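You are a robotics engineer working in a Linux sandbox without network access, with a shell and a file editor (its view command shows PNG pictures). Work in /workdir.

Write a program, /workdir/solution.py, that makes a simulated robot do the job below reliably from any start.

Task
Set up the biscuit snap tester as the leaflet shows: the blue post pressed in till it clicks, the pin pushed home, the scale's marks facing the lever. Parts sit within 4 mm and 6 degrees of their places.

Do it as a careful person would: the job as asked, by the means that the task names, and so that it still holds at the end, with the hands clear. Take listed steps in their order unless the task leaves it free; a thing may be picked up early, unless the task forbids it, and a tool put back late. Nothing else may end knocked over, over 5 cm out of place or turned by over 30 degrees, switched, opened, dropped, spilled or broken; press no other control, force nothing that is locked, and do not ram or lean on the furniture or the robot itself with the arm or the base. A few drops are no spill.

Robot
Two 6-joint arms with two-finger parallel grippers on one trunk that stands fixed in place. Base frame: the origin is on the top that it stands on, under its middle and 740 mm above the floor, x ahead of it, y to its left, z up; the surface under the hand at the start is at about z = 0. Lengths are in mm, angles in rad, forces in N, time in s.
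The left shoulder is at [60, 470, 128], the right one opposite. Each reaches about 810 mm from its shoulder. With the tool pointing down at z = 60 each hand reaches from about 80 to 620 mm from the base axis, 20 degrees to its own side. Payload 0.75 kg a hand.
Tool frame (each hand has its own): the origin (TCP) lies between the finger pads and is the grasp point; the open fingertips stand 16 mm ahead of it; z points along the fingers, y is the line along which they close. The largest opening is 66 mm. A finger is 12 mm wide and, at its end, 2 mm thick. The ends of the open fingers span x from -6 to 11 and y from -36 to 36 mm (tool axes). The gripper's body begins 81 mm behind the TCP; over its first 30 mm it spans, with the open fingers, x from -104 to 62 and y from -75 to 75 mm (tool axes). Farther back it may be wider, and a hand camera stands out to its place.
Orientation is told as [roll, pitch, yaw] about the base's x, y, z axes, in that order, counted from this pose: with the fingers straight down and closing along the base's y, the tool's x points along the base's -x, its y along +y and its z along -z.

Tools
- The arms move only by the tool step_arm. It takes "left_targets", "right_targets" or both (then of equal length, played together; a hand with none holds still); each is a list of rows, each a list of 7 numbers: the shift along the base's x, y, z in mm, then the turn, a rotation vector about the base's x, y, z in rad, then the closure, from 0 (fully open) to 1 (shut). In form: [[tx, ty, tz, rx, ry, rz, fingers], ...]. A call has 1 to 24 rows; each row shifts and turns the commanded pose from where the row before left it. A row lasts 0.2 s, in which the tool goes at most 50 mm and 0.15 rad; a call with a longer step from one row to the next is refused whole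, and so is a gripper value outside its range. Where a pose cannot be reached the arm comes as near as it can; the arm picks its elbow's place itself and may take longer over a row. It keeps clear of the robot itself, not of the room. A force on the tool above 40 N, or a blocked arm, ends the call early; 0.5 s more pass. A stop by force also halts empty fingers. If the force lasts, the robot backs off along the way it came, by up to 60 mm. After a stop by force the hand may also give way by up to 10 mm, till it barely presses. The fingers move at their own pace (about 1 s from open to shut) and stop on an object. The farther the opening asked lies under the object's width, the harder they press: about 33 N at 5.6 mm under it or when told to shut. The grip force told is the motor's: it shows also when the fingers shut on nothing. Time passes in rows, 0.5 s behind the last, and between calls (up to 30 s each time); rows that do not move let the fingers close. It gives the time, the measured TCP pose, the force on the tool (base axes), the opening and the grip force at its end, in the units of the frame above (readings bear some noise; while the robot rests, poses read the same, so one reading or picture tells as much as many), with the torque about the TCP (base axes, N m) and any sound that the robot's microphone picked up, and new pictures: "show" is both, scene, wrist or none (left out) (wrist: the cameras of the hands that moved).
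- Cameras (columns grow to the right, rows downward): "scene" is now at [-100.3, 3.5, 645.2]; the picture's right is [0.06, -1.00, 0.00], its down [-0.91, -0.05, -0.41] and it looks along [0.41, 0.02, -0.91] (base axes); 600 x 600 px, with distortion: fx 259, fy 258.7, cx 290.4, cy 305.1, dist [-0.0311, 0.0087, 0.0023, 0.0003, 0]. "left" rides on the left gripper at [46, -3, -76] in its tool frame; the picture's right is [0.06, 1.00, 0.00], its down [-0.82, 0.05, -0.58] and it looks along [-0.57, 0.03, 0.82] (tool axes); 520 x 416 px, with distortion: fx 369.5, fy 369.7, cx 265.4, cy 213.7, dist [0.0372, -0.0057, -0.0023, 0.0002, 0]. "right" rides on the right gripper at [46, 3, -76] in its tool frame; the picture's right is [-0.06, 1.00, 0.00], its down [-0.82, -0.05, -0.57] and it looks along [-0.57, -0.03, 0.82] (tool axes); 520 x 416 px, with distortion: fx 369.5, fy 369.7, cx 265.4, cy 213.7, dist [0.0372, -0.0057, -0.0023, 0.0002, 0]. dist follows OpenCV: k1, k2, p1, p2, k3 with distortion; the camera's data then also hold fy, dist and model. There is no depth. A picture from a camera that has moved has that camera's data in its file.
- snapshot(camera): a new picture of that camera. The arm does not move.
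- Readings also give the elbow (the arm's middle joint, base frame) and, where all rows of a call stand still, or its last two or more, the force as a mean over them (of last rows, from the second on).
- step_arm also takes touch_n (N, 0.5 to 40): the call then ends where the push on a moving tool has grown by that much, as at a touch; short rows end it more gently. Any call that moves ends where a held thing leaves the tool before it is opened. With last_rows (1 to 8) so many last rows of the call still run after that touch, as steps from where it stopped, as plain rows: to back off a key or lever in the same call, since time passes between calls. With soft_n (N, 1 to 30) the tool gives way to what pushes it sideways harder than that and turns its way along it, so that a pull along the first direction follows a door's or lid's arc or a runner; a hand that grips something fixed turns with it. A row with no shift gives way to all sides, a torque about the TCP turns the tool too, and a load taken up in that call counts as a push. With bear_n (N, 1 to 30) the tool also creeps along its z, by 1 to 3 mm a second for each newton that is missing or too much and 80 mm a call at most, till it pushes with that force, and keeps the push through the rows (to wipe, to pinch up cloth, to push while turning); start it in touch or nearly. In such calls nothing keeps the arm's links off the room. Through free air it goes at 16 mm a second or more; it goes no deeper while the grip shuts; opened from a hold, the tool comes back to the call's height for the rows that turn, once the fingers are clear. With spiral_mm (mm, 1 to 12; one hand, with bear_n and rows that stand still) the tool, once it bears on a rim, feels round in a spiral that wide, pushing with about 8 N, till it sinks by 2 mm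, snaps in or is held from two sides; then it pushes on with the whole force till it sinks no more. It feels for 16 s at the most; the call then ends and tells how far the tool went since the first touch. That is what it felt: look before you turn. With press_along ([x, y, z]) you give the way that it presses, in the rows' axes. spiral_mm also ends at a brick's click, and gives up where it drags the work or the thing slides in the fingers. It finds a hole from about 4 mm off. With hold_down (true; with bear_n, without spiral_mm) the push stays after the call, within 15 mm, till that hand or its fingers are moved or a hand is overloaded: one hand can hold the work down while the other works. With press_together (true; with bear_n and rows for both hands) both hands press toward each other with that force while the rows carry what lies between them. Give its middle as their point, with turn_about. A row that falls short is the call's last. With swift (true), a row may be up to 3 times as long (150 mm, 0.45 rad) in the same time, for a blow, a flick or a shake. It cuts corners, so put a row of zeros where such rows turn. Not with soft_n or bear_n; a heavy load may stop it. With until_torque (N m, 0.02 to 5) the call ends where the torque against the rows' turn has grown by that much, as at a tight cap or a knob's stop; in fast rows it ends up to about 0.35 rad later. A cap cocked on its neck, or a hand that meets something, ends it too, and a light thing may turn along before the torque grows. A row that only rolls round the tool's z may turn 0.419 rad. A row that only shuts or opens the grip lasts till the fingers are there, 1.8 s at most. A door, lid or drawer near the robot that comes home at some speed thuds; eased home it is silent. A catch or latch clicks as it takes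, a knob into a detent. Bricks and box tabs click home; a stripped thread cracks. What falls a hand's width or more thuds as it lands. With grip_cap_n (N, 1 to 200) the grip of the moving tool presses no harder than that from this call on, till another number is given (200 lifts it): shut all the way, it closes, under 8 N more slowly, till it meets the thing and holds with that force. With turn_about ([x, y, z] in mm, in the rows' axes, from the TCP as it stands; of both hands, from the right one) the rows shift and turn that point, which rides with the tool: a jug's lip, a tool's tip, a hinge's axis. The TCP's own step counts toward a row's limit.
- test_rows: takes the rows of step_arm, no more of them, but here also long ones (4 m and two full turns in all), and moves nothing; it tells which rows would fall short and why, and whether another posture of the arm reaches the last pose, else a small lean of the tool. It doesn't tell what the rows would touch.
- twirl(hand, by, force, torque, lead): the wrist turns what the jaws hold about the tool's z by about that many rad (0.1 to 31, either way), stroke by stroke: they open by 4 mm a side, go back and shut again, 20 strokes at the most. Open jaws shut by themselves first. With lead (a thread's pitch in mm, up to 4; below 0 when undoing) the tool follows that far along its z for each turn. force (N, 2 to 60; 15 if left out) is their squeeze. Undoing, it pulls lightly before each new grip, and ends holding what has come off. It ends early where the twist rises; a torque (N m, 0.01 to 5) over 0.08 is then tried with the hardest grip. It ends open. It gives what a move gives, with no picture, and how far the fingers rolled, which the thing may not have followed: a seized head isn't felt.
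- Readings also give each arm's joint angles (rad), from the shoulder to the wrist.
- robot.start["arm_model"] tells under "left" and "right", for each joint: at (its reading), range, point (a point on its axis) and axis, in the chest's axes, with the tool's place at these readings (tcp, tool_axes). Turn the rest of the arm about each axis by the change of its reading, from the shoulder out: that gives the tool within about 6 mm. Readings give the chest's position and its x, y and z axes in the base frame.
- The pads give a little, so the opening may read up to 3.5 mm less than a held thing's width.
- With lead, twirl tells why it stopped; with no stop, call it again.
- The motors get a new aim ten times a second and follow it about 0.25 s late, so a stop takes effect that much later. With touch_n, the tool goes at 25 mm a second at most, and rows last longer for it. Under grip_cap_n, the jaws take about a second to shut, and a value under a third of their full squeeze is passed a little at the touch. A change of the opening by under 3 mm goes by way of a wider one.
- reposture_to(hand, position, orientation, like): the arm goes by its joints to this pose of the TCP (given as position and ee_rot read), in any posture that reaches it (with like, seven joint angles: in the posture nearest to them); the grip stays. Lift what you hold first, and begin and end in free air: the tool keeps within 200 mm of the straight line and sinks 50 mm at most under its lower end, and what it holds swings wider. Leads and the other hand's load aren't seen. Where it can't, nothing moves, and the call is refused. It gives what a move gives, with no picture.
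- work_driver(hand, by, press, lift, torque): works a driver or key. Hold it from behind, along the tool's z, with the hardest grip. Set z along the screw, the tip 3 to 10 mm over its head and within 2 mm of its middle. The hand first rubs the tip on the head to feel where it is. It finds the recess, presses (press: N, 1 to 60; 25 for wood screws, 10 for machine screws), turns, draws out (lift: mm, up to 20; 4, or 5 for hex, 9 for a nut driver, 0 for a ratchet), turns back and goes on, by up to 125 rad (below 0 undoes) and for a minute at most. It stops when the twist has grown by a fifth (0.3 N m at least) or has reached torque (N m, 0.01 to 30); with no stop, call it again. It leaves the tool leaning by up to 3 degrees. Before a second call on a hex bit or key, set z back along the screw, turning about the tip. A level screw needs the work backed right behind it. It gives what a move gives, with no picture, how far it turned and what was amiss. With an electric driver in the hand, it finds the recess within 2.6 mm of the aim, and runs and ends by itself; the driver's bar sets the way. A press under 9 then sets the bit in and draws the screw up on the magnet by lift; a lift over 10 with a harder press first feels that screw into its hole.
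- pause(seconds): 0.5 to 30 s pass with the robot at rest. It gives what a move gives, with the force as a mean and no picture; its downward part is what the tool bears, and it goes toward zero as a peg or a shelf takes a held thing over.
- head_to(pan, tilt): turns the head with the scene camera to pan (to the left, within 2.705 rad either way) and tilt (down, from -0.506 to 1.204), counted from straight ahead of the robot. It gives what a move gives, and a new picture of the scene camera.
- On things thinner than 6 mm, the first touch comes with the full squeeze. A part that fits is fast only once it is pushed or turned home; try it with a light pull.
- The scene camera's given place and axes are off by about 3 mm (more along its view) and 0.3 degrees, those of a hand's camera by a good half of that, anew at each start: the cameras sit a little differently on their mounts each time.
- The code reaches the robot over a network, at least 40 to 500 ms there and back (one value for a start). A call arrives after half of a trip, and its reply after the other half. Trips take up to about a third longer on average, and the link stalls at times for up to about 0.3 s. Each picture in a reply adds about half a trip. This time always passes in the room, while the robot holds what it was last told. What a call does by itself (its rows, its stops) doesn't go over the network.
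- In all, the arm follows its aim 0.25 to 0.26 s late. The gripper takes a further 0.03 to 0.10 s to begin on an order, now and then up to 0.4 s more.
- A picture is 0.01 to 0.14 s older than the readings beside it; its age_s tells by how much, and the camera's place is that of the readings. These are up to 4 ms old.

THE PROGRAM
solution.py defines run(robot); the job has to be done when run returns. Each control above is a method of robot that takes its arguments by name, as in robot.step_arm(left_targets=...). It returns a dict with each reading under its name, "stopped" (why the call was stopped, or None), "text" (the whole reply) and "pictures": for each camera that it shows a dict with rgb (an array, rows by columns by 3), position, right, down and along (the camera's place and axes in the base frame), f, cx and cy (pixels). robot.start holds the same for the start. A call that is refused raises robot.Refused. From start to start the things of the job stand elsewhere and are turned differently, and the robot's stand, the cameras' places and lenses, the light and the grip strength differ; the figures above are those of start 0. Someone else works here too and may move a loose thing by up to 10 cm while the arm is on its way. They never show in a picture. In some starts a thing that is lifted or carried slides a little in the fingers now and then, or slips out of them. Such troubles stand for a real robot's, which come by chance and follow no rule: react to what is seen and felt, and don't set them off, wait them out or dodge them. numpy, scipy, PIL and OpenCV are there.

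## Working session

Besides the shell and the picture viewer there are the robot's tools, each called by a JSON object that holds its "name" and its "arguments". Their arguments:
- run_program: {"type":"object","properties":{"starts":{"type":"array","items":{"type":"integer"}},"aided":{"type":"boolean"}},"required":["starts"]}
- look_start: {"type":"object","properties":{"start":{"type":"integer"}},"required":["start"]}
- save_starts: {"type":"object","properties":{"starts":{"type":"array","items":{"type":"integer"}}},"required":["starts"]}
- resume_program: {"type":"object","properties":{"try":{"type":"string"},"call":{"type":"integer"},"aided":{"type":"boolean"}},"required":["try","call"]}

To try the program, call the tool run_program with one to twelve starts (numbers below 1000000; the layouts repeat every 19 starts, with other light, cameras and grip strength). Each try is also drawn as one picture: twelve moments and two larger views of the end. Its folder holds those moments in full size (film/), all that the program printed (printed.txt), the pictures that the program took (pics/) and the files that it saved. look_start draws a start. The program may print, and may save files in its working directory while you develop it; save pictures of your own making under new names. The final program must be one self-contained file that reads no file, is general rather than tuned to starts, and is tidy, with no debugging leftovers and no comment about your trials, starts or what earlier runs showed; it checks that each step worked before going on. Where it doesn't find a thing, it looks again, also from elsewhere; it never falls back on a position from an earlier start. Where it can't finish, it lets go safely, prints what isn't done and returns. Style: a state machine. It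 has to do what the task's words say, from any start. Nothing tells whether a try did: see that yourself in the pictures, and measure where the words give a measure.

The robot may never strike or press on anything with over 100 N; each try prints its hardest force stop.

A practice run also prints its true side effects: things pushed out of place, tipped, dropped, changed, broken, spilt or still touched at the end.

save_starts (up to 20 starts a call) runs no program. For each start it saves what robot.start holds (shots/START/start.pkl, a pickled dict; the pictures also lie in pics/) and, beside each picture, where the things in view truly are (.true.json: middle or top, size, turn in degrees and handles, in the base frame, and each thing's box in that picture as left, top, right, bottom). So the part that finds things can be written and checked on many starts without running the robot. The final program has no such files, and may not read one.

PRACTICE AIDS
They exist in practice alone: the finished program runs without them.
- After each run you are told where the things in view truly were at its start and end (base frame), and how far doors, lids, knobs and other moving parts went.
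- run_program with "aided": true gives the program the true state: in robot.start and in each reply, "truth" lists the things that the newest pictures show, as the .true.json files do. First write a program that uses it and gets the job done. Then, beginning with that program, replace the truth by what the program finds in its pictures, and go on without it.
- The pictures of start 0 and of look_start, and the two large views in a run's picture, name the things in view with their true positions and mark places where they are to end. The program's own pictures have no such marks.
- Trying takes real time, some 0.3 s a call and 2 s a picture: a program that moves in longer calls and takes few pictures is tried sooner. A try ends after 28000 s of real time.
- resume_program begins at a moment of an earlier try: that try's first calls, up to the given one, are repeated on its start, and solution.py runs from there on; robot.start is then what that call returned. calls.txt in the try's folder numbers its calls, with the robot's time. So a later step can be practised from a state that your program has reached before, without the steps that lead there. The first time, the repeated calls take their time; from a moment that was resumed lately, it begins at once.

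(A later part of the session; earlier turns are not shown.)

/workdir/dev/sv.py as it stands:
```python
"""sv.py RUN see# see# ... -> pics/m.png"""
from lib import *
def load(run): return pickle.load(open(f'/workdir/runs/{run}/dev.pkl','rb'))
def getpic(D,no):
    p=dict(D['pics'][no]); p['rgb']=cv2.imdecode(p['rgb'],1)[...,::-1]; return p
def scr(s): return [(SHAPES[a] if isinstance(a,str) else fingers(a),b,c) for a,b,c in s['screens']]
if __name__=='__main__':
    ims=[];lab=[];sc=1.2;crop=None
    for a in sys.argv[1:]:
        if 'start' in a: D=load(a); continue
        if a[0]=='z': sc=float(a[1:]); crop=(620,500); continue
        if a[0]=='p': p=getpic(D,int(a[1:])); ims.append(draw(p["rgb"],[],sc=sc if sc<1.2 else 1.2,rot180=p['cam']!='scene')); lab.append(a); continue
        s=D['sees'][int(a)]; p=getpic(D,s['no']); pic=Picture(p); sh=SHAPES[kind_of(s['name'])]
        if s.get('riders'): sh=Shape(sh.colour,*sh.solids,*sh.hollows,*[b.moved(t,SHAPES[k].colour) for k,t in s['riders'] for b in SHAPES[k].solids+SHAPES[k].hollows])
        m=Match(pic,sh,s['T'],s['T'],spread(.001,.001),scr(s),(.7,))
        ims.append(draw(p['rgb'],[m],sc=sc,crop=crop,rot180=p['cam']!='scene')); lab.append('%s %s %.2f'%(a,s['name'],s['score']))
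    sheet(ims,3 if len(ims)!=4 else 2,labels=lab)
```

{"name": "run_program", "arguments": {"starts": [138,139,140,141,142,143,144,145,146,147,148,149], "aided": true}}

```text
start 138: the program ran to its end; ended at 1603 s after 477 calls; force stops 0; side effects: none; picture: runs/038_start138/film.png
truly, at the start (base frame, mm): tester base middle [256.0, -76.0, 10.0], turned 86.0 degrees; guide post middle [285.0, 291.0, 43.0], turned -73.0 degrees; biscuit support middle [262.0, 146.0, 23.0], turned 31.0 degrees; biscuit support middle [560.0, 203.0, 23.0], turned 16.0 degrees; crumb cup middle [419.0, 139.0, 14.0], turned -44.0 degrees; scale plate middle [592.0, 264.0, 50.0], turned 19.0 degrees; finger biscuit middle [309.0, 390.0, 19.0], turned -93.0 degrees; lever arm middle [347.0, -451.0, 37.0], turned -94.0 degrees; pivot pin middle [286.0, -379.0, 34.0], turned -94.0 degrees; weight carrier middle [232.0, -555.0, 28.0], turned -141.0 degrees; large weight middle [375.0, -183.0, 6.0], turned -87.0 degrees; medium weight middle [194.0, -465.0, 6.0], turned 175.0 degrees; small weight middle [403.0, -13.0, 5.0], turned 118.0 degrees; pivot post middle [236.0, 209.0, 44.0], turned 12.0 degrees; leaflet middle [602.0, -68.0, 133.0], turned -90.0 degrees; biscuit rest middle [309.0, 390.0, 7.0], turned -93.0 degrees
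truly, at the end (base frame, mm): tester base middle [256.0, -76.0, 10.0], turned 86.0 degrees; guide post middle [260.0, -8.0, 51.0], turned 86.0 degrees; biscuit support middle [226.0, -74.0, 31.0], turned -94.0 degrees; biscuit support middle [288.0, -78.0, 31.0], turned 86.0 degrees; crumb cup middle [256.0, -76.0, 22.0], turned -94.0 degrees; scale plate middle [592.0, 264.0, 50.0], turned 19.0 degrees; finger biscuit middle [256.0, -76.0, 54.0], turned -94.0 degrees; lever arm middle [365.0, -403.0, 37.0], turned -68.0 degrees; pivot pin middle [286.0, -378.0, 34.0], turned -94.0 degrees; weight carrier middle [233.0, -557.0, 28.0], turned -143.0 degrees; large weight middle [375.0, -183.0, 6.0], turned -87.0 degrees; medium weight middle [194.0, -465.0, 6.0], turned 175.0 degrees; small weight middle [403.0, -13.0, 5.0], turned 118.0 degrees; pivot post middle [249.0, -191.0, 52.0], turned -93.0 degrees; lever holder middle [313.0, -446.0, 20.0], turned -94.0 degrees; biscuit rest middle [309.0, 390.0, 7.0], turned -93.0 degrees
Not done: lever, pin, scale, carrier, large, medium, small
calls 477 pics 102 sim 1602.6 cpu 1646 real 6024

start 139: the program ran to its end; ended at 2001 s after 775 calls; force stops 0; side effects: none; picture: runs/038_start139/film.png
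truly, at the start (base frame, mm): tester base middle [362.0, 66.0, 10.0], turned -79.0 degrees; guide post middle [275.0, 409.0, 43.0], turned -62.0 degrees; biscuit support middle [148.0, 228.0, 23.0], turned 7.0 degrees; biscuit support middle [223.0, 194.0, 23.0], turned -145.0 degrees; crumb cup middle [92.0, 298.0, 14.0], turned -139.0 degrees; scale plate middle [357.0, 334.0, 50.0], turned -14.0 degrees; finger biscuit middle [476.0, 376.0, 19.0], turned -70.0 degrees; lever arm middle [416.0, -254.0, 37.0], turned -87.0 degrees; pivot pin middle [347.0, -189.0, 34.0], turned -87.0 degrees; weight carrier middle [305.0, -332.0, 28.0], turned 141.0 degrees; large weight middle [165.0, 84.0, 6.0], turned -50.0 degrees; medium weight middle [174.0, -219.0, 6.0], turned 34.0 degrees; small weight middle [150.0, -361.0, 5.0], turned 12.0 degrees; pivot post middle [435.0, 292.0, 44.0], turned -34.0 degrees; lever holder middle [381.0, -253.0, 20.0], turned -87.0 degrees; leaflet middle [605.0, 60.0, 133.0], turned -92.0 degrees
truly, at the end (base frame, mm): tester base middle [362.0, 66.0, 10.0], turned -79.0 degrees; guide post middle [375.0, 0.0, 51.0], turned 101.0 degrees; biscuit support middle [331.0, 60.0, 31.0], turned -79.0 degrees; crumb cup middle [362.0, 66.0, 22.0], turned 101.0 degrees; scale plate middle [428.0, -41.0, 58.0], turned -79.0 degrees; finger biscuit middle [361.0, 66.0, 53.0], turned -78.0 degrees; lever arm middle [359.0, 77.0, 74.0], turned -79.0 degrees; pivot pin middle [334.0, 178.0, 81.0], turned -78.0 degrees; weight carrier middle [384.0, -51.0, 105.0], turned -120.0 degrees; large weight middle [384.0, -51.0, 97.0], turned -128.0 degrees; medium weight middle [383.0, -52.0, 109.0], turned 32.0 degrees; small weight middle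 [384.0, -52.0, 120.0], turned -83.0 degrees; pivot post middle [339.0, 179.0, 52.0], turned -78.0 degrees; biscuit rest middle [476.0, 376.0, 7.0], turned -70.0 degrees; lever holder middle [381.0, -253.0, 20.0], turned -87.0 degrees
The tester is set up.
calls 775 pics 153 sim 2000.7 cpu 697 real 4991

start 140: the program ran to its end; ended at 2042 s after 777 calls; force stops 0; side effects: none; picture: runs/038_start140/film.png
truly, at the start (base frame, mm): tester base middle [287.0, 62.0, 10.0], turned 87.0 degrees; guide post middle [139.0, 182.0, 8.0], turned -124.0 degrees; biscuit support middle [392.0, 282.0, 23.0], turned -85.0 degrees; biscuit support middle [82.0, 247.0, 23.0], turned 161.0 degrees; crumb cup middle [331.0, 421.0, 14.0], turned -15.0 degrees; scale plate middle [429.0, 350.0, 50.0], turned -130.0 degrees; finger biscuit middle [266.0, 339.0, 19.0], turned -91.0 degrees; lever arm middle [309.0, -415.0, 37.0], turned -96.0 degrees; pivot pin middle [252.0, -340.0, 34.0], turned -96.0 degrees; weight carrier middle [76.0, -177.0, 30.0], turned -19.0 degrees; large weight middle [106.0, -329.0, 6.0], turned -160.0 degrees; medium weight middle [332.0, -207.0, 6.0], turned 144.0 degrees; small weight middle [403.0, -144.0, 5.0], turned 35.0 degrees; pivot post middle [210.0, 213.0, 13.0], turned 51.0 degrees; leaflet middle [552.0, -83.0, 133.0], turned -86.0 degrees; biscuit rest middle [266.0, 339.0, 7.0], turned -91.0 degrees
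truly, at the end (base frame, mm): tester base middle [287.0, 62.0, 10.0], turned 87.0 degrees; guide post middle [291.0, 130.0, 51.0], turned 87.0 degrees; biscuit support middle [255.0, 64.0, 31.0], turned -93.0 degrees; biscuit support middle [317.0, 60.0, 31.0], turned 87.0 degrees; crumb cup middle [287.0, 62.0, 22.0], turned -93.0 degrees; scale plate middle [139.0, 277.0, 50.0], turned -100.0 degrees; finger biscuit middle [282.0, 296.0, 9.0], turned -119.0 degrees; lever arm middle [138.0, 66.0, 14.0], turned 80.0 degrees; pivot pin middle [232.0, -142.0, 7.0], turned 20.0 degrees; weight carrier middle [69.0, 207.0, 30.0], turned 80.0 degrees; large weight middle [69.0, 100.0, 6.0], turned 91.0 degrees; medium weight middle [383.0, 346.0, 6.0], turned -118.0 degrees; small weight middle [416.0, 207.0, 5.0], turned -56.0 degrees; pivot post middle [280.0, -53.0, 52.0], turned 87.0 degrees; lever holder middle [258.0, -407.0, 20.0], turned -96.0 degrees; biscuit rest middle [266.0, 339.0, 7.0], turned -91.0 degrees
gave up biscuit
The tester is set up.
calls 777 pics 151 sim 2041.6 cpu 754 real 5159

start 141: the program did not end by itself; ended at 1583 s after 580 calls; force stops 0; side effects: none; picture: runs/038_start141/film.png
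truly, at the start (base frame, mm): tester base middle [234.0, 11.0, 10.0], turned 148.0 degrees; guide post middle [418.0, 279.0, 43.0], turned -104.0 degrees; biscuit support middle [370.0, 188.0, 23.0], turned 121.0 degrees; biscuit support middle [297.0, 213.0, 23.0], turned 151.0 degrees; crumb cup middle [63.0, 254.0, 14.0], turned -137.0 degrees; scale plate middle [339.0, 290.0, 50.0], turned 34.0 degrees; finger biscuit middle [376.0, 422.0, 19.0], turned -61.0 degrees; lever arm middle [488.0, -350.0, 37.0], turned -74.0 degrees; pivot pin middle [406.0, -302.0, 34.0], turned -74.0 degrees; weight carrier middle [241.0, -402.0, 30.0], turned -5.0 degrees; large weight middle [245.0, -199.0, 6.0], turned 79.0 degrees; medium weight middle [292.0, -299.0, 6.0], turned -12.0 degrees; small weight middle [443.0, -129.0, 5.0], turned -4.0 degrees; pivot post middle [239.0, 326.0, 44.0], turned 40.0 degrees; biscuit rest middle [376.0, 422.0, 7.0], turned -61.0 degrees; leaflet middle [600.0, 50.0, 133.0], turned -90.0 degrees
truly, at the end (base frame, mm): tester base middle [234.0, 11.0, 10.0], turned 148.0 degrees; guide post middle [176.0, 47.0, 51.0], turned 148.0 degrees; biscuit support middle [218.0, -16.0, 31.0], turned -31.0 degrees; biscuit support middle [250.0, 37.0, 31.0], turned 149.0 degrees; crumb cup middle [234.0, 11.0, 22.0], turned -31.0 degrees; scale plate middle [110.0, 35.0, 58.0], turned 148.0 degrees; finger biscuit middle [234.0, 11.0, 54.0], turned -32.0 degrees; lever arm middle [244.0, 5.0, 74.0], turned 148.0 degrees; pivot pin middle [335.0, -45.0, 80.0], turned 148.0 degrees; weight carrier middle [175.0, -379.0, 17.0], turned 134.0 degrees; large weight middle [245.0, -199.0, 6.0], turned 79.0 degrees; medium weight middle [292.0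, -299.0, 6.0], turned -12.0 degrees; small weight middle [443.0, -129.0, 5.0], turned -4.0 degrees; pivot post middle [332.0, -50.0, 52.0], turned 149.0 degrees; lever holder middle [453.0, -356.0, 20.0], turned -74.0 degrees; biscuit rest middle [376.0, 422.0, 7.0], turned -61.0 degrees

start 142: the program ran to its end; ended at 2327 s after 937 calls; force stops 0; side effects: none; picture: runs/038_start142/film.png
truly, at the start (base frame, mm): tester base middle [403.0, 21.0, 10.0], turned -92.0 degrees; guide post middle [344.0, 378.0, 43.0], turned -75.0 degrees; biscuit support middle [194.0, 18.0, 23.0], turned 64.0 degrees; biscuit support middle [519.0, 430.0, 23.0], turned 78.0 degrees; crumb cup middle [437.0, 347.0, 14.0], turned 166.0 degrees; scale plate middle [373.0, 265.0, 50.0], turned 2.0 degrees; finger biscuit middle [220.0, 384.0, 19.0], turned -73.0 degrees; lever arm middle [424.0, -304.0, 37.0], turned -87.0 degrees; pivot pin middle [356.0, -238.0, 34.0], turned -87.0 degrees; weight carrier middle [174.0, -178.0, 30.0], turned -9.0 degrees; large weight middle [239.0, -52.0, 6.0], turned -78.0 degrees; medium weight middle [180.0, 81.0, 6.0], turned -83.0 degrees; small weight middle [145.0, -29.0, 5.0], turned -75.0 degrees; pivot post middle [288.0, 216.0, 44.0], turned 70.0 degrees; leaflet middle [611.0, 77.0, 133.0], turned -90.0 degrees; biscuit rest middle [220.0, 384.0, 7.0], turned -73.0 degrees
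truly, at the end (base frame, mm): tester base middle [403.0, 21.0, 10.0], turned -92.0 degrees; guide post middle [400.0, -47.0, 51.0], turned -92.0 degrees; biscuit support middle [372.0, 22.0, 31.0], turned -92.0 degrees; crumb cup middle [403.0, 21.0, 22.0], turned -92.0 degrees; scale plate middle [443.0, -98.0, 58.0], turned -92.0 degrees; finger biscuit middle [403.0, 20.0, 53.0], turned -91.0 degrees; lever arm middle [403.0, 32.0, 74.0], turned -92.0 degrees; pivot pin middle [401.0, 136.0, 81.0], turned 88.0 degrees; weight carrier middle [399.0, -98.0, 105.0], turned 68.0 degrees; large weight middle [399.0, -98.0, 97.0], turned 20.0 degrees; medium weight middle [399.0, -98.0, 109.0], turned -66.0 degrees; small weight middle [398.0, -99.0, 120.0], turned -23.0 degrees; pivot post middle [407.0, 136.0, 52.0], turned -92.0 degrees; biscuit rest middle [220.0, 384.0, 7.0], turned -73.0 degrees; lever holder middle [389.0, -302.0, 20.0], turned -87.0 degrees
The tester is set up.
calls 937 pics 177 sim 2327.0 cpu 1000 real 5923

start 143: the program ran to its end; ended at 1593 s after 472 calls; force stops 0; side effects: none; picture: runs/038_start143/film.png
truly, at the start (base frame, mm): tester base middle [104.0, 242.0, 10.0], turned -161.0 degrees; guide post middle [369.0, 408.0, 43.0], turned -103.0 degrees; biscuit support middle [526.0, 414.0, 23.0], turned -58.0 degrees; biscuit support middle [383.0, 201.0, 23.0], turned 51.0 degrees; crumb cup middle [438.0, 581.0, 14.0], turned -4.0 degrees; scale plate middle [539.0, 510.0, 50.0], turned 164.0 degrees; finger biscuit middle [315.0, 482.0, 19.0], turned -78.0 degrees; lever arm middle [390.0, -189.0, 37.0], turned -95.0 degrees; pivot pin middle [330.0, -115.0, 34.0], turned -95.0 degrees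; weight carrier middle [488.0, -195.0, 30.0], turned -130.0 degrees; large weight middle [212.0, 40.0, 6.0], turned -167.0 degrees; medium weight middle [195.0, -335.0, 6.0], turned -88.0 degrees; small weight middle [98.0, -97.0, 5.0], turned -159.0 degrees; pivot post middle [402.0, 108.0, 44.0], turned -131.0 degrees; biscuit rest middle [315.0, 482.0, 7.0], turned -78.0 degrees; lever holder middle [355.0, -183.0, 20.0], turned -95.0 degrees
truly, at the end (base frame, mm): tester base middle [104.0, 242.0, 10.0], turned -161.0 degrees; guide post middle [40.0, 220.0, 51.0], turned -161.0 degrees; biscuit support middle [114.0, 213.0, 31.0], turned -161.0 degrees; biscuit support middle [94.0, 271.0, 31.0], turned 19.0 degrees; crumb cup middle [104.0, 242.0, 22.0], turned 19.0 degrees; scale plate middle [539.0, 510.0, 50.0], turned 164.0 degrees; finger biscuit middle [103.0, 240.0, 54.0], turned -161.0 degrees; lever arm middle [397.0, -138.0, 42.0], turned -60.0 degrees; pivot pin middle [233.0, -98.0, 7.0], turned 99.0 degrees; weight carrier middle [488.0, -195.0, 30.0], turned -130.0 degrees; large weight middle [212.0, 40.0, 6.0], turned -167.0 degrees; medium weight middle [195.0, -335.0, 6.0], turned -88.0 degrees; small weight middle [98.0, -97.0, 5.0], turned -159.0 degrees; pivot post middle [213.0, 279.0, 52.0], turned 19.0 degrees; biscuit rest middle [318.0, 481.0, 7.0], turned -78.0 degrees; lever holder middle [355.0, -183.0, 20.0], turned -95.0 degrees
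Not done: lever, pin, scale, carrier, large, medium, small
calls 472 pics 102 sim 1593.2 cpu 1612 real 6086

start 144: the program ran to its end; ended at 2117 s after 686 calls; force stops 0; side effects: none; picture: runs/038_start144/film.png
truly, at the start (base frame, mm): tester base middle [250.0, -30.0, 10.0], turned 180.0 degrees; guide post middle [337.0, 297.0, 43.0], turned -121.0 degrees; biscuit support middle [91.0, 97.0, 23.0], turned 3.0 degrees; biscuit support middle [525.0, 444.0, 23.0], turned 149.0 degrees; crumb cup middle [391.0, 467.0, 14.0], turned 12.0 degrees; scale plate middle [203.0, 300.0, 50.0], turned -80.0 degrees; finger biscuit middle [248.0, 424.0, 19.0], turned -91.0 degrees; lever arm middle [456.0, -324.0, 37.0], turned -92.0 degrees; pivot pin middle [393.0, -253.0, 34.0], turned -92.0 degrees; weight carrier middle [227.0, -228.0, 30.0], turned -8.0 degrees; large weight middle [51.0, -148.0, 6.0], turned 110.0 degrees; medium weight middle [325.0, -175.0, 6.0], turned 150.0 degrees; small weight middle [247.0, 116.0, 5.0], turned -126.0 degrees; pivot post middle [328.0, 196.0, 44.0], turned 11.0 degrees; biscuit rest middle [248.0, 424.0, 7.0], turned -91.0 degrees; leaflet middle [587.0, 90.0, 133.0], turned -98.0 degrees
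truly, at the end (base frame, mm): tester base middle [250.0, -30.0, 10.0], turned 180.0 degrees; guide post middle [182.0, -30.0, 51.0], turned 0.0 degrees; biscuit support middle [250.0, 1.0, 31.0], turned 0.0 degrees; biscuit support middle [250.0, -61.0, 31.0], turned 180.0 degrees; crumb cup middle [250.0, -30.0, 22.0], turned 180.0 degrees; scale plate middle [132.0, 99.0, 50.0], turned -140.0 degrees; finger biscuit middle [266.0, 391.0, 10.0], turned -84.0 degrees; lever arm middle [137.0, -287.0, 14.0], turned -24.0 degrees; pivot pin middle [383.0, 109.0, 7.0], turned 149.0 degrees; weight carrier middle [240.0, -215.0, 30.0], turned -87.0 degrees; large weight middle [134.0, -183.0, 6.0], turned -135.0 degrees; medium weight middle [310.0, -144.0, 6.0], turned -82.0 degrees; small weight middle [204.0, -147.0, 5.0], turned 70.0 degrees; pivot post middle [365.0, -31.0, 52.0], turned -179.0 degrees; biscuit rest middle [248.0, 424.0, 7.0], turned -91.0 degrees; lever holder middle [422.0, -319.0, 20.0], turned -92.0 degrees
gave up biscuit
The tester is set up.
calls 686 pics 141 sim 2116.8 cpu 680 real 4867

start 145: the program ran to its end; ended at 1959 s after 712 calls; force stops 0; side effects: none; picture: runs/038_start145/film.png
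truly, at the start (base frame, mm): tester base middle [178.0, -11.0, 10.0], turned 93.0 degrees; guide post middle [375.0, 320.0, 43.0], turned -112.0 degrees; biscuit support middle [348.0, 261.0, 23.0], turned 119.0 degrees; biscuit support middle [206.0, 249.0, 23.0], turned -8.0 degrees; crumb cup middle [99.0, 304.0, 14.0], turned -173.0 degrees; scale plate middle [400.0, 500.0, 50.0], turned 123.0 degrees; finger biscuit middle [351.0, 386.0, 19.0], turned -89.0 degrees; lever arm middle [306.0, -353.0, 37.0], turned -80.0 degrees; pivot pin middle [230.0, -296.0, 34.0], turned -80.0 degrees; weight carrier middle [196.0, -385.0, 28.0], turned 51.0 degrees; large weight middle [319.0, 2.0, 6.0], turned 145.0 degrees; medium weight middle [292.0, -127.0, 6.0], turned -101.0 degrees; small weight middle [353.0, -121.0, 5.0], turned -136.0 degrees; pivot post middle [215.0, 331.0, 44.0], turned 45.0 degrees; biscuit rest middle [351.0, 386.0, 7.0], turned -89.0 degrees; leaflet middle [570.0, -42.0, 133.0], turned -87.0 degrees
truly, at the end (base frame, mm): tester base middle [178.0, -11.0, 10.0], turned 93.0 degrees; guide post middle [175.0, 56.0, 51.0], turned 93.0 degrees; biscuit support middle [147.0, -12.0, 31.0], turned -87.0 degrees; biscuit support middle [209.0, -10.0, 31.0], turned -88.0 degrees; crumb cup middle [178.0, -11.0, 22.0], turned 93.0 degrees; scale plate middle [141.0, 208.0, 50.0], turned 20.0 degrees; finger biscuit middle [177.0, -10.0, 54.0], turned -87.0 degrees; lever arm middle [178.0, -23.0, 74.0], turned 92.0 degrees; pivot pin middle [136.0, -398.0, 7.0], turned -123.0 degrees; weight carrier middle [316.0, 102.0, 30.0], turned 153.0 degrees; large weight middle [387.0, 172.0, 6.0], turned -78.0 degrees; medium weight middle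 [386.0, 32.0, 6.0], turned -119.0 degrees; small weight middle [316.0, -2.0, 5.0], turned -137.0 degrees; pivot post middle [183.0, -126.0, 52.0], turned 93.0 degrees; biscuit rest middle [351.0, 386.0, 7.0], turned -89.0 degrees; lever holder middle [253.0, -360.0, 20.0], turned -79.0 degrees
gave up pin
The tester is set up.
calls 712 pics 144 sim 1959.0 cpu 758 real 5165

start 146: the program ran to its end; ended at 2963 s after 895 calls; force stops 0; side effects: bt pan is still touched; picture: runs/038_start146/film.png
truly, at the start (base frame, mm): tester base middle [314.0, -30.0, 10.0], turned -88.0 degrees; guide post middle [290.0, 183.0, 43.0], turned -67.0 degrees; biscuit support middle [439.0, 248.0, 23.0], turned -13.0 degrees; biscuit support middle [383.0, 228.0, 23.0], turned -55.0 degrees; crumb cup middle [21.0, 293.0, 14.0], turned 6.0 degrees; scale plate middle [439.0, -16.0, 50.0], turned -156.0 degrees; finger biscuit middle [395.0, 347.0, 19.0], turned -96.0 degrees; lever arm middle [288.0, -358.0, 37.0], turned -73.0 degrees; pivot pin middle [206.0, -311.0, 34.0], turned -73.0 degrees; weight carrier middle [199.0, -460.0, 28.0], turned 113.0 degrees; large weight middle [152.0, -89.0, 6.0], turned -47.0 degrees; medium weight middle [547.0, -224.0, 6.0], turned 125.0 degrees; small weight middle [167.0, -162.0, 5.0], turned 92.0 degrees; pivot post middle [220.0, 246.0, 44.0], turned 111.0 degrees; biscuit rest middle [395.0, 347.0, 7.0], turned -96.0 degrees; leaflet middle [605.0, 76.0, 133.0], turned -93.0 degrees
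truly, at the end (base frame, mm): tester base middle [314.0, -30.0, 10.0], turned -88.0 degrees; guide post middle [318.0, -98.0, 51.0], turned -88.0 degrees; biscuit support middle [283.0, -32.0, 31.0], turned 92.0 degrees; crumb cup middle [314.0, -30.0, 22.0], turned -88.0 degrees; scale plate middle [397.0, -42.0, 36.0], turned -156.0 degrees; finger biscuit middle [314.0, -30.0, 54.0], turned 93.0 degrees; lever arm middle [314.0, -19.0, 74.0], turned -88.0 degrees; pivot pin middle [230.0, -55.0, 7.0], turned -22.0 degrees; weight carrier middle [189.0, -410.0, 30.0], turned 116.0 degrees; large weight middle [386.0, -280.0, 6.0], turned 143.0 degrees; medium weight middle [547.0, -224.0, 6.0], turned 125.0 degrees; small weight middle [167.0, -162.0, 5.0], turned 92.0 degrees; pivot post middle [310.0, 85.0, 52.0], turned -88.0 degrees; lever holder middle [254.0, -365.0, 20.0], turned -73.0 degrees; biscuit rest middle [395.0, 347.0, 7.0], turned -96.0 degrees
gave up pin
gave up scale
Not done: carrier, large, medium, small
calls 895 pics 227 sim 2962.3 cpu 1202 real 6277

start 147: the program ran to its end; ended at 1147 s after 418 calls; force stops 0; side effects: none; picture: runs/038_start147/film.png
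truly, at the start (base frame, mm): tester base middle [363.0, 45.0, 10.0], turned 110.0 degrees; guide post middle [203.0, 175.0, 43.0], turned -71.0 degrees; biscuit support middle [287.0, 298.0, 23.0], turned 132.0 degrees; biscuit support middle [385.0, 253.0, 23.0], turned -65.0 degrees; crumb cup middle [220.0, 369.0, 14.0], turned -83.0 degrees; scale plate middle [74.0, 307.0, 50.0], turned -169.0 degrees; finger biscuit middle [448.0, 384.0, 19.0], turned -96.0 degrees; lever arm middle [382.0, -339.0, 37.0], turned -88.0 degrees; pivot pin middle [314.0, -272.0, 34.0], turned -88.0 degrees; weight carrier middle [230.0, -249.0, 30.0], turned -22.0 degrees; large weight middle [194.0, -21.0, 6.0], turned -53.0 degrees; medium weight middle [467.0, -290.0, 6.0], turned 68.0 degrees; small weight middle [106.0, 41.0, 5.0], turned 146.0 degrees; pivot post middle [457.0, 250.0, 44.0], turned 28.0 degrees; leaflet middle [594.0, 23.0, 133.0], turned -88.0 degrees; lever holder middle [347.0, -336.0, 20.0], turned -88.0 degrees
truly, at the end (base frame, mm): tester base middle [363.0, 45.0, 10.0], turned 110.0 degrees; guide post middle [340.0, 108.0, 51.0], turned -70.0 degrees; biscuit support middle [392.0, 55.0, 31.0], turned 110.0 degrees; biscuit support middle [334.0, 34.0, 31.0], turned -70.0 degrees; crumb cup middle [364.0, 45.0, 22.0], turned 110.0 degrees; scale plate middle [74.0, 307.0, 50.0], turned -169.0 degrees; finger biscuit middle [363.0, 45.0, 54.0], turned -70.0 degrees; lever arm middle [371.0, -309.0, 33.0], turned -65.0 degrees; pivot pin middle [303.0, -273.0, 34.0], turned -85.0 degrees; weight carrier middle [230.0, -249.0, 30.0], turned -22.0 degrees; large weight middle [194.0, -21.0, 6.0], turned -53.0 degrees; medium weight middle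 [467.0, -290.0, 6.0], turned 68.0 degrees; small weight middle [106.0, 41.0, 5.0], turned 146.0 degrees; pivot post middle [403.0, -63.0, 52.0], turned -70.0 degrees; lever holder middle [347.0, -336.0, 20.0], turned -88.0 degrees; biscuit rest middle [448.0, 384.0, 7.0], turned -96.0 degrees
Not done: lever, pin, scale, carrier, large, medium, small
calls 418 pics 89 sim 1147.2 cpu 1027 real 5110

start 148: the program ran to its end; ended at 1921 s after 771 calls; force stops 0; side effects: none; picture: runs/038_start148/film.png
truly, at the start (base frame, mm): tester base middle [285.0, -48.0, 10.0], turned -91.0 degrees; guide post middle [323.0, 221.0, 43.0], turned -125.0 degrees; biscuit support middle [224.0, 172.0, 23.0], turned -124.0 degrees; biscuit support middle [208.0, 388.0, 23.0], turned 76.0 degrees; crumb cup middle [431.0, 212.0, 14.0], turned 58.0 degrees; scale plate middle [485.0, 363.0, 50.0], turned -148.0 degrees; finger biscuit middle [307.0, 357.0, 19.0], turned -100.0 degrees; lever arm middle [446.0, -383.0, 37.0], turned -99.0 degrees; pivot pin middle [392.0, -304.0, 34.0], turned -99.0 degrees; weight carrier middle [200.0, -466.0, 30.0], turned -44.0 degrees; large weight middle [129.0, -91.0, 6.0], turned 82.0 degrees; medium weight middle [404.0, -24.0, 6.0], turned -86.0 degrees; small weight middle [169.0, -194.0, 5.0], turned -143.0 degrees; pivot post middle [199.0, 453.0, 44.0], turned 9.0 degrees; biscuit rest middle [307.0, 357.0, 7.0], turned -100.0 degrees; leaflet middle [597.0, -15.0, 133.0], turned -91.0 degrees
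truly, at the end (base frame, mm): tester base middle [285.0, -48.0, 10.0], turned -91.0 degrees; guide post middle [285.0, -116.0, 51.0], turned -91.0 degrees; biscuit support middle [254.0, -47.0, 31.0], turned -91.0 degrees; crumb cup middle [285.0, -47.0, 22.0], turned 89.0 degrees; scale plate middle [417.0, -176.0, 50.0], turned 0.0 degrees; finger biscuit middle [284.0, -48.0, 54.0], turned -91.0 degrees; lever arm middle [286.0, -36.0, 74.0], turned -91.0 degrees; pivot pin middle [358.0, -154.0, 20.0], turned -131.0 degrees; weight carrier middle [277.0, -281.0, 30.0], turned -51.0 degrees; large weight middle [173.0, -279.0, 6.0], turned 175.0 degrees; medium weight middle [68.0, -245.0, 6.0], turned 73.0 degrees; small weight middle [138.0, -173.0, 5.0], turned -10.0 degrees; pivot post middle [287.0, 67.0, 52.0], turned 89.0 degrees; biscuit rest middle [307.0, 357.0, 7.0], turned -100.0 degrees; lever holder middle [412.0, -374.0, 20.0], turned -99.0 degrees
gave up pin
The tester is set up.
calls 771 pics 159 sim 1921.1 cpu 782 real 5151

start 149: the program ran to its end; ended at 2401 s after 856 calls; force stops 0; side effects: none; picture: runs/038_start149/film.png
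truly, at the start (base frame, mm): tester base middle [264.0, 38.0, 10.0], turned -93.0 degrees; guide post middle [224.0, 252.0, 43.0], turned -63.0 degrees; biscuit support middle [417.0, 107.0, 23.0], turned 60.0 degrees; biscuit support middle [226.0, 355.0, 23.0], turned -150.0 degrees; crumb cup middle [42.0, 286.0, 14.0], turned 110.0 degrees; scale plate middle [362.0, 219.0, 50.0], turned 106.0 degrees; finger biscuit middle [436.0, 330.0, 19.0], turned -72.0 degrees; lever arm middle [423.0, -346.0, 37.0], turned -107.0 degrees; pivot pin middle [380.0, -261.0, 34.0], turned -107.0 degrees; weight carrier middle [326.0, -443.0, 28.0], turned 9.0 degrees; large weight middle [415.0, -95.0, 6.0], turned 171.0 degrees; medium weight middle [79.0, -202.0, 6.0], turned 4.0 degrees; small weight middle [233.0, -155.0, 5.0], turned 98.0 degrees; pivot post middle [414.0, 4.0, 44.0], turned 50.0 degrees; biscuit rest middle [436.0, 330.0, 7.0], turned -72.0 degrees; lever holder middle [391.0, -332.0, 20.0], turned -107.0 degrees
truly, at the end (base frame, mm): tester base middle [265.0, 38.0, 10.0], turned -93.0 degrees; guide post middle [262.0, -30.0, 51.0], turned 87.0 degrees; biscuit support middle [295.0, 37.0, 31.0], turned -93.0 degrees; biscuit support middle [234.0, 39.0, 31.0], turned -92.0 degrees; crumb cup middle [264.0, 38.0, 22.0], turned 87.0 degrees; scale plate middle [311.0, -177.0, 50.0], turned 20.0 degrees; finger biscuit middle [264.0, 38.0, 54.0], turned 87.0 degrees; lever arm middle [265.0, 49.0, 74.0], turned -93.0 degrees; pivot pin middle [400.0, -223.0, 7.0], turned -110.0 degrees; weight carrier middle [172.0, -211.0, 30.0], turned 48.0 degrees; large weight middle [240.0, -282.0, 6.0], turned -34.0 degrees; medium weight middle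 [100.0, -142.0, 6.0], turned -129.0 degrees; small weight middle [65.0, -211.0, 5.0], turned 121.0 degrees; pivot post middle [270.0, 153.0, 52.0], turned -93.0 degrees; lever holder middle [391.0, -332.0, 20.0], turned -107.0 degrees; biscuit rest middle [436.0, 330.0, 7.0], turned -72.0 degrees
gave up pin
The tester is set up.
calls 856 pics 176 sim 2400.6 cpu 605 real 5072
```

```bash
cd /workdir && rm -rf runs/038*/pics; cp -r src /tmp/src_038; ls runs/038_start141; tail -5 runs/038_start141/printed.txt; tail -22 runs/038_start141/log.txt | cut -c1-200; tail -3 runs/038_start141/calls.txt | cut -c1-200
```

```text
calls.txt
film
film.png
log.txt
printed.txt
solution.py
 558  1507   !! test_rows None {'every row is in reach': ''} []
 560  1518   plan carrier right w 8 lean 12 cost 0.3 [ 243.2 -406.3   41. ] spot None
 560  1518 APPROACH carrier right
 562  1525    see#508 p114 carrier  sc 0.85 sur 2 len 659 [-1.7  0.6 -0.2 -0.3  0.5 14. ] 1.5s
 562  1525    see#509 p114 carrier wide sc 0.85 sur 1 len 658 [-1.6  0.6 -0.2 -0.2  0.3 18.9] 2.5s
 563  1525   !! test_rows None {'every row is in reach': ''} []
 563  1525   plan carrier right w 8 lean 12 cost 0.3 [ 242.3 -405.4   40.9] spot None
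 563  1525 GRASP carrier right
 565  1533   trim 1 calls 1.0 [-1.4  0.1 -6.   0.   0.   0.1] -> [ 0.6  0.7 -0.1  0.1  0.   0.2]
 567  1536    see#510 p115 carrier  sc 0.84 sur 2 len 779 [ 0.1  0.2  0.3 -0.5  0.1  9.7] 0.6s
 567  1536    see#511 p115 carrier wide sc 0.83 sur 2 len 784 [ 0.1  0.2  0.3 -0.5  0.1  8. ] 2.9s
 569  1544   trim 2 calls 1.0 [-2.1 -0.5 -4.3  1.9  0.3  8.5] -> [-0.1 -0.1 -0.4 -0.1 -0.1 -0.1]
 570  1546   shut 6.6 24.2
 571  1548 CARRY carrier right
 572  1551   !! step_arm None {'heard': 'thud'} []
 572  1551   DROP carrier row 5 of 30 at [ 264.  -366.6  160.3] low 110
 574  1554 RECOVER carrier right
 576  1556   open 10.1 9.8
 577  1558 SEEK carrier right
 579  1561    search p116 carrier True 0.80 [ 201.7 -388.    30.5] up -0.45 10.3s
 579  1561 CHOOSE carrier right
 580  1561   !! test_rows None {'right hand would fall short': "row 7 (row 7: the arm would meet the robot's body; short by 27.0 mm and 0.0 rad; no clear posture reaches the last pose from here; it do
578 1559.6 s step_arm
579 1560.6 s step_arm
580 1583.2 s test_rows
```

```bash
cd /workdir && cat > dev/ad <<'E'
#!/bin/bash
# log after the drop of a part: ad RUN part nlines
n=$(grep -E "DROP $2" /workdir/runs/$1/log.txt | head -1 | awk '{print $1}')
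/workdir/dev/lp $1 $n 2000 | grep -vE "CHOOSE|SEEK|open |RECOVER| l0 |test_rows None \{'every" | cut -c1-130 | head -${3:-14}
E
chmod +x dev/ad; for s in 138 143 147; do echo == $s; dev/ad 038_start$s lever 14; done; for s in 140 144; do echo == $s; dev/ad 038_start$s biscuit 16; done;  for s in 145 146 148 149; do echo == $s; dev/ad 038_start$s pin 22; done
```

```text
== 138
419 DROP lever row 7 of 27 at [372.7 -362.9 169] low 97
426 search p83 lever False .39 up 1.00
426 SURVEY lever right
429 search p84 lever True .62 [176.7 -63.8 40.3] up 1.00
429 #369 p84 lever .62 s0 l442 [-.1 0 0 0 0 -.1]
429 #370 p84 lever .66 s2 l442 [-.2 3.5 -1.1 -.1 -.1 -.2]
429 #371 p84 lever .62 s0 l443 [-.5 .2 1 0 0 0]
429 #372 p84 lever .66 s0 l445 [.4 .2 1.3 0 .1 0]
429 #373 p84 lever .75 s0 l434 [.6 .3 -.5 -.1 .3 -.2]
429 #374 p84 lever .69 s0 l453 [.7 1.4 .3 0 .1 -.2]
429 #375 p84 lever .61 s0 l452 [-.2 .3 -.2 0 0 .1]
429 #376 p84 lever .65 s2 l451 [-1 -3.5 1.3 -.1 .1 .1]
429 #377 p84 lever .63 s0 l453 [0 .2 -.9 0 -.1 -.1]
429 #378 p84 lever .65 s0 l453 [.6 -.4 -1.3 0 -.1 0]
== 143
435 DROP lever row 8 of 27 at [374.2 -123.3 138.4] low 68
442 search p89 lever False .47 up 1.00
442 SURVEY lever right
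445 search p90 lever True .56 [588.4 -245.7 20.2] up 1.00
445 #335 p90 lever .56 s0 l242 [-.1 -.1 -.1 0 0 0]
445 #336 p90 lever .52 s0 l252 [0 -1.4 .7 0 .1 .2]
445 #337 p90 lever .51 s1 l255 [.8 -.8 1 0 .4 .3]
445 #338 p90 lever .54 s1 l245 [.7 -.4 .8 .1 .8 .1]
445 #339 p90 lever .50 s1 l250 [1.5 -.6 -.3 .1 .7 -.3]
445 #340 p90 lever .51 s0 l257 [-1.5 .3 -.1 0 -.1 .1]
445 #341 p90 lever .57 s0 l248 [.7 -.3 .1 0 0 .1]
445 #342 p90 lever .53 s0 l255 [-.7 .9 -.5 0 -.1 -.2]
445 #343 p90 lever .52 s1 l254 [1.3 .8 -1 0 -.3 -.2]
445 #344 p90 lever .55 s1 l246 [-.9 .1 -1.2 .1 -.9 -.1]
== 147
397 !! step_arm None {'heard': 'thud'} []
397 DROP lever row 9 of 36 at [410.6 -256.4 251.3] low 167
404 search p83 lever True .75 [374.5 -308.4 26.1] up -1.00
404 #303 p83 lever .95 s0 l822 [-1.2 0 .4 0 .1 0]
404 #304 p83 lever .95 s11 l819 [-1.5 -.3 -.7 -29.9 -.2 0]
404 #305 p83 lever .58 s2 l1108 [-5.3 5 -.4 -9.6 .2 -.3]
404 #306 p83 lever .59 s2 l793 [3 .3 3.4 4 0 2.8]
404 #307 p83 lever .57 s7 l968 [-2.5 6.8 2.3 20.1 -1.5 -2.2]
404 #308 p83 lever .93 s13 l853 [-.7 -.4 1.3 32.4 .9 .3]
404 #309 p83 lever .92 s0 l819 [0 .4 .2 3 .9 .1]
404 #310 p83 lever .92 s9 l819 [.1 .4 -.3 -26.8 .8 -.2]
404 #311 p83 lever .60 s4 l1045 [-.6 -6.7 -.8 -9.6 1.2 -1.4]
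404 #312 p83 lever .60 s5 l797 [8 -2.9 -3.8 5.4 0 -4.6]
404 #313 p83 lever .55 s9 l1115 [10.3 -4.2 -3.1 -11.6 -2.1 -5.5]
== 140
298 !! step_arm None {'heard': 'thud'} []
298 DROP biscuit row 8 of 32 at [292.3 295 180.1] low 127
305 search p64 biscuit True .93 [286.7 295.2 0] up 1.00
307 search p65 biscuit True .93 [286.9 295 0] up 1.00
309 search p66 biscuit True .93 [286.8 294.4 0] up 1.00
309 plan biscuit left w 29 lean -5 cost 2.7 [291.2 292.7 20.5] spot None
309 APPROACH biscuit left
311 #284 p67 biscuit .89 s4 l526 [1.6 -.1 1.1 .5 -.5 -.8]
311 #286 p67 base .45 s1 l409 [-.6 0 .2 0 .2 0]
311 #287 p67 rest .70 s1 l561 [-.3 .5 .1 -.2 0 .2]
313 search p68 biscuit True .93 [287.6 294.7 0] up 1.00
315 search p69 biscuit True .93 [287.5 294.6 0] up 1.00
315 plan biscuit left w 29 lean -5 cost 2.7 [291.9 292.8 20.4] spot None
315 APPROACH biscuit left
317 #290 p70 biscuit .89 s6 l523 [1.2 .5 1.2 .8 -.5 0]
317 #292 p70 base .46 s1 l400 [-.6 .1 .3 -.1 .2 -.1]
== 144
305 DROP biscuit row 2 of 15 at [314.2 359.7 95.3] low 44
312 search p64 biscuit True .72 [273 396.6 0] up 1.00
314 search p65 biscuit True .68 [271.6 396.4 0] up 1.00
316 search p66 biscuit True .66 [270.8 396.1 0] up 1.00
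318 search p67 biscuit True .66 [270.2 396.1 0] up 1.00
320 search p68 biscuit True .65 [269.7 395.9 0] up 1.00
322 search p69 biscuit True .65 [269 395.5 0] up 1.00
322 GIVEUP biscuit
324 plan lever right w 12 lean 5 cost .0 [461 -312.3 48.6] spot None
324 APPROACH lever right
326 #302 p70 holder++ .91 s3 l1562 [-3.9 -1.8 .9 .3 -.5 -.2]
326 #303 p70 lever .95 s1 l858 [1.4 -.2 -.9 0 -.1 0]
326 #305 p70 holder .77 s1 l713 [-.1 0 -.2 .1 -.3 0]
326 #306 p70 lever .96 s2 l857 [1.6 0 -.1 0 -.2 0]
326 plan lever right w 12 lean 5 cost .0 [459.7 -309.2 48] spot None
326 GRASP lever right
== 145
438 DROP pin row 4 of 31 at [202 -293.8 182.8] low 124
445 search p89 pin True .61 [150.7 -400.2 8.9] up .99
446 plan carrier right w 8 lean -17 cost 1.1 [198.3 -381.9 36.4] spot [420 -350 0]
446 APPROACH carrier right
448 #452 p90 carrier .16 s2 l628 [.2 -1.7 .6 -.2 -.7 -1.3]
448 #454 p90 holder .19 s4 l1401 [.7 -.1 1.2 .4 -.4 -.4]
448 #455 p90 pin .82 s1 l222 [1.7 .6 .6 .1 .4 -2.6]
450 search p91 pin True .72 [152.3 -398.1 8.9] up .99
452 search p92 pin True .72 [152.7 -398.1 8.9] up .99
454 search p93 pin True .73 [152.4 -398 8.9] up .99
456 search p94 pin True .71 [152.3 -397.9 8.9] up .99
458 search p95 pin True .70 [152.3 -397.7 8.9] up .99
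458 GIVEUP pin
458 READ_SCALE scale right
462 #456 p96 scale .94 s0 l544 [-.9 .5 -.2 0 -.1 -2.3]
462 band False
462 plan scale left w 6 lean 5 cost .0 [394.3 506.5 68.6] spot None
462 APPROACH scale left
464 #457 p97 scale .76 s2 l579 [.2 -1.1 .2 0 .2 -.7]
464 #459 p97 rest .72 s8 l380 [-1.2 -.5 1.6 .5 -.1 .5]
464 plan scale left w 6 lean 5 cost .0 [394.9 507.1 68.6] spot None
464 GRASP scale left
== 146
691 DROP pin row 8 of 13 at [213.1 15.5 109.7] low 50
698 search p169 pin True .72 [235.1 -44.4 8.9] up .99
698 plan large right w 50 lean 5 cost .1 [149.3 -87.4 19.5] spot [385 -280 0]
698 APPROACH large right
700 #453 p170 large .81 s1 l747 [-.5 .5 .7 -.2 .4 .3]
700 #457 p170 small .63 s1 l250 [0 .8 -.3 0 .4 1.9]
702 #458 p171 large .82 s3 l700 [-.5 0 -1.2 .5 .2 -1.6]
702 plan large right w 50 lean 5 cost .1 [153 -88.1 19.5] spot [385 -280 0]
702 GRASP large right
705 trim 1 c 1.0 [-1.7 -.7 -6.1 .2 -.1 .2] -> [-.3 -.5 -.1 .5 -.2 .1]
707 #463 p172 large .77 s3 l876 [-.1 .5 -.2 -.1 -.7 -.3]
709 trim 2 c 1.0 [-.7 -2.3 -3.2 .2 .5 -.1] -> [.1 .3 .4 -.4 -.5 .1]
710 shut 49.7 22.1
711 CARRY large right
712 !! step_arm stopped in row 8 (right hand): the held thing left the tool; the commanded pose is now the measured one {'stopped 
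718 search p173 large True .82 [150.2 -79.2 0] up 1.00
718 plan large right w 50 lean 5 cost .1 [148 -78.7 19.5] spot [385 -280 0]
718 APPROACH large right
721 #465 p174 large .81 s2 l752 [.4 -.5 .5 0 .5 3]
721 #469 p174 small .63 s0 l220 [-.5 .7 -.3 0 .2 -5.8]
723 #470 p175 large .89 s2 l738 [-.1 .3 -1 .4 -.2 -.6]
723 #472 p175 base .54 s1 l849 [0 .5 -.1 .1 -.3 .1]
== 148
442 !! step_arm None {'heard': 'thud'} []
442 DROP pin row 10 of 20 at [295.4 -116.7 187.7] low 129
449 search p89 pin False .48 up 1.00
449 SURVEY pin right
452 search p90 pin False .51 up 1.00
453 search p91 pin False .46 up 1.00
454 search p92 pin False .50 up 1.00
456 search p93 pin False .00 up 1.00
458 search p94 pin False .46 up 1.00
460 search p95 pin False .00 up 1.00
462 search p96 pin False .20 up 1.00
464 search p97 pin False .00 up 1.00
466 search p98 pin False .00 up 1.00
470 search p99 pin False .24 up 1.00
474 search p100 pin False .24 up 1.00
478 search p101 pin False .00 up 1.00
482 search p102 pin False .00 up 1.00
486 search p103 pin False .08 up 1.00
490 search p104 pin False .00 up 1.00
494 search p105 pin False .00 up 1.00
496 search p106 pin False .00 up 1.00
498 search p107 pin False .00 up 1.00
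== 149
542 !! step_arm None {'heard': 'thud'} []
542 DROP pin row 7 of 21 at [329.7 -166.5 184.9] low 125
549 search p113 pin True .70 [415.1 -221.4 8.9] up .99
551 search p114 pin True .76 [415.1 -221.3 8.9] up .99
553 search p115 pin True .69 [369.5 -253.5 31.2] up 1.00
553 plan pin right w 18 lean 13 cost 3.6 [360.6 -250.7 42.7] spot None
553 APPROACH pin right
555 #397 p116 holder+ .76 s1 l1951 [-.2 .3 0 .2 .4 .3]
555 #399 p116 pin .49 s2 l439 [1.1 -1.3 3.4 -.5 .1 .2]
555 #400 p116 pin .49 s2 l439 [1.1 -1.3 3.4 -.5 .1 .2]
555 #402 p116 holder .86 s1 l1465 [-.1 .1 0 .2 .2 .2]
555 #403 p116 pin .49 s2 l438 [1 -1.2 3.4 -.5 .1 .2]
555 plan pin right w 18 lean 13 cost 3.3 [359.2 -251.2 45.7] spot None
555 GRASP pin right
557 trim 1 c 1.0 [-1.5 -.4 -7 -.1 0 0] -> [-.1 -.1 -1.5 -.2 .1 .1]
559 #405 p117 pin .48 s9 l485 [-.5 -.2 -1.5 1.2 .7 -.7]
562 trim 3 c 1.0 [-1.8 .3 -7.2 .6 1.1 -.5] -> [-.4 .1 .4 .4 -.6 .3]
563 shut .0 23.2
565 plan pin right w 18 lean -3 cost 4.2 [362.6 -252.3 43.9] spot [140 0 8.9]
565 APPROACH pin right
567 #407 p118 holder+ .76 s0 l1908 [0 0 .2 0 .1 .2]
567 #409 p118 pin .45 s2 l431 [.2 1.2 .3 .3 0 0]
```

```bash
cd /workdir/dev && export OMP_NUM_THREADS=1 OPENBLAS_NUM_THREADS=1 && python3 sv.py z0.9 038_start138 p83 038_start143 p89 038_start147 p83 038_start140 p67 038_start144 p64 038_start145 p90 038_start146 p169 038_start148 p89 038_start149 p113
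```

```text
(no output)
```

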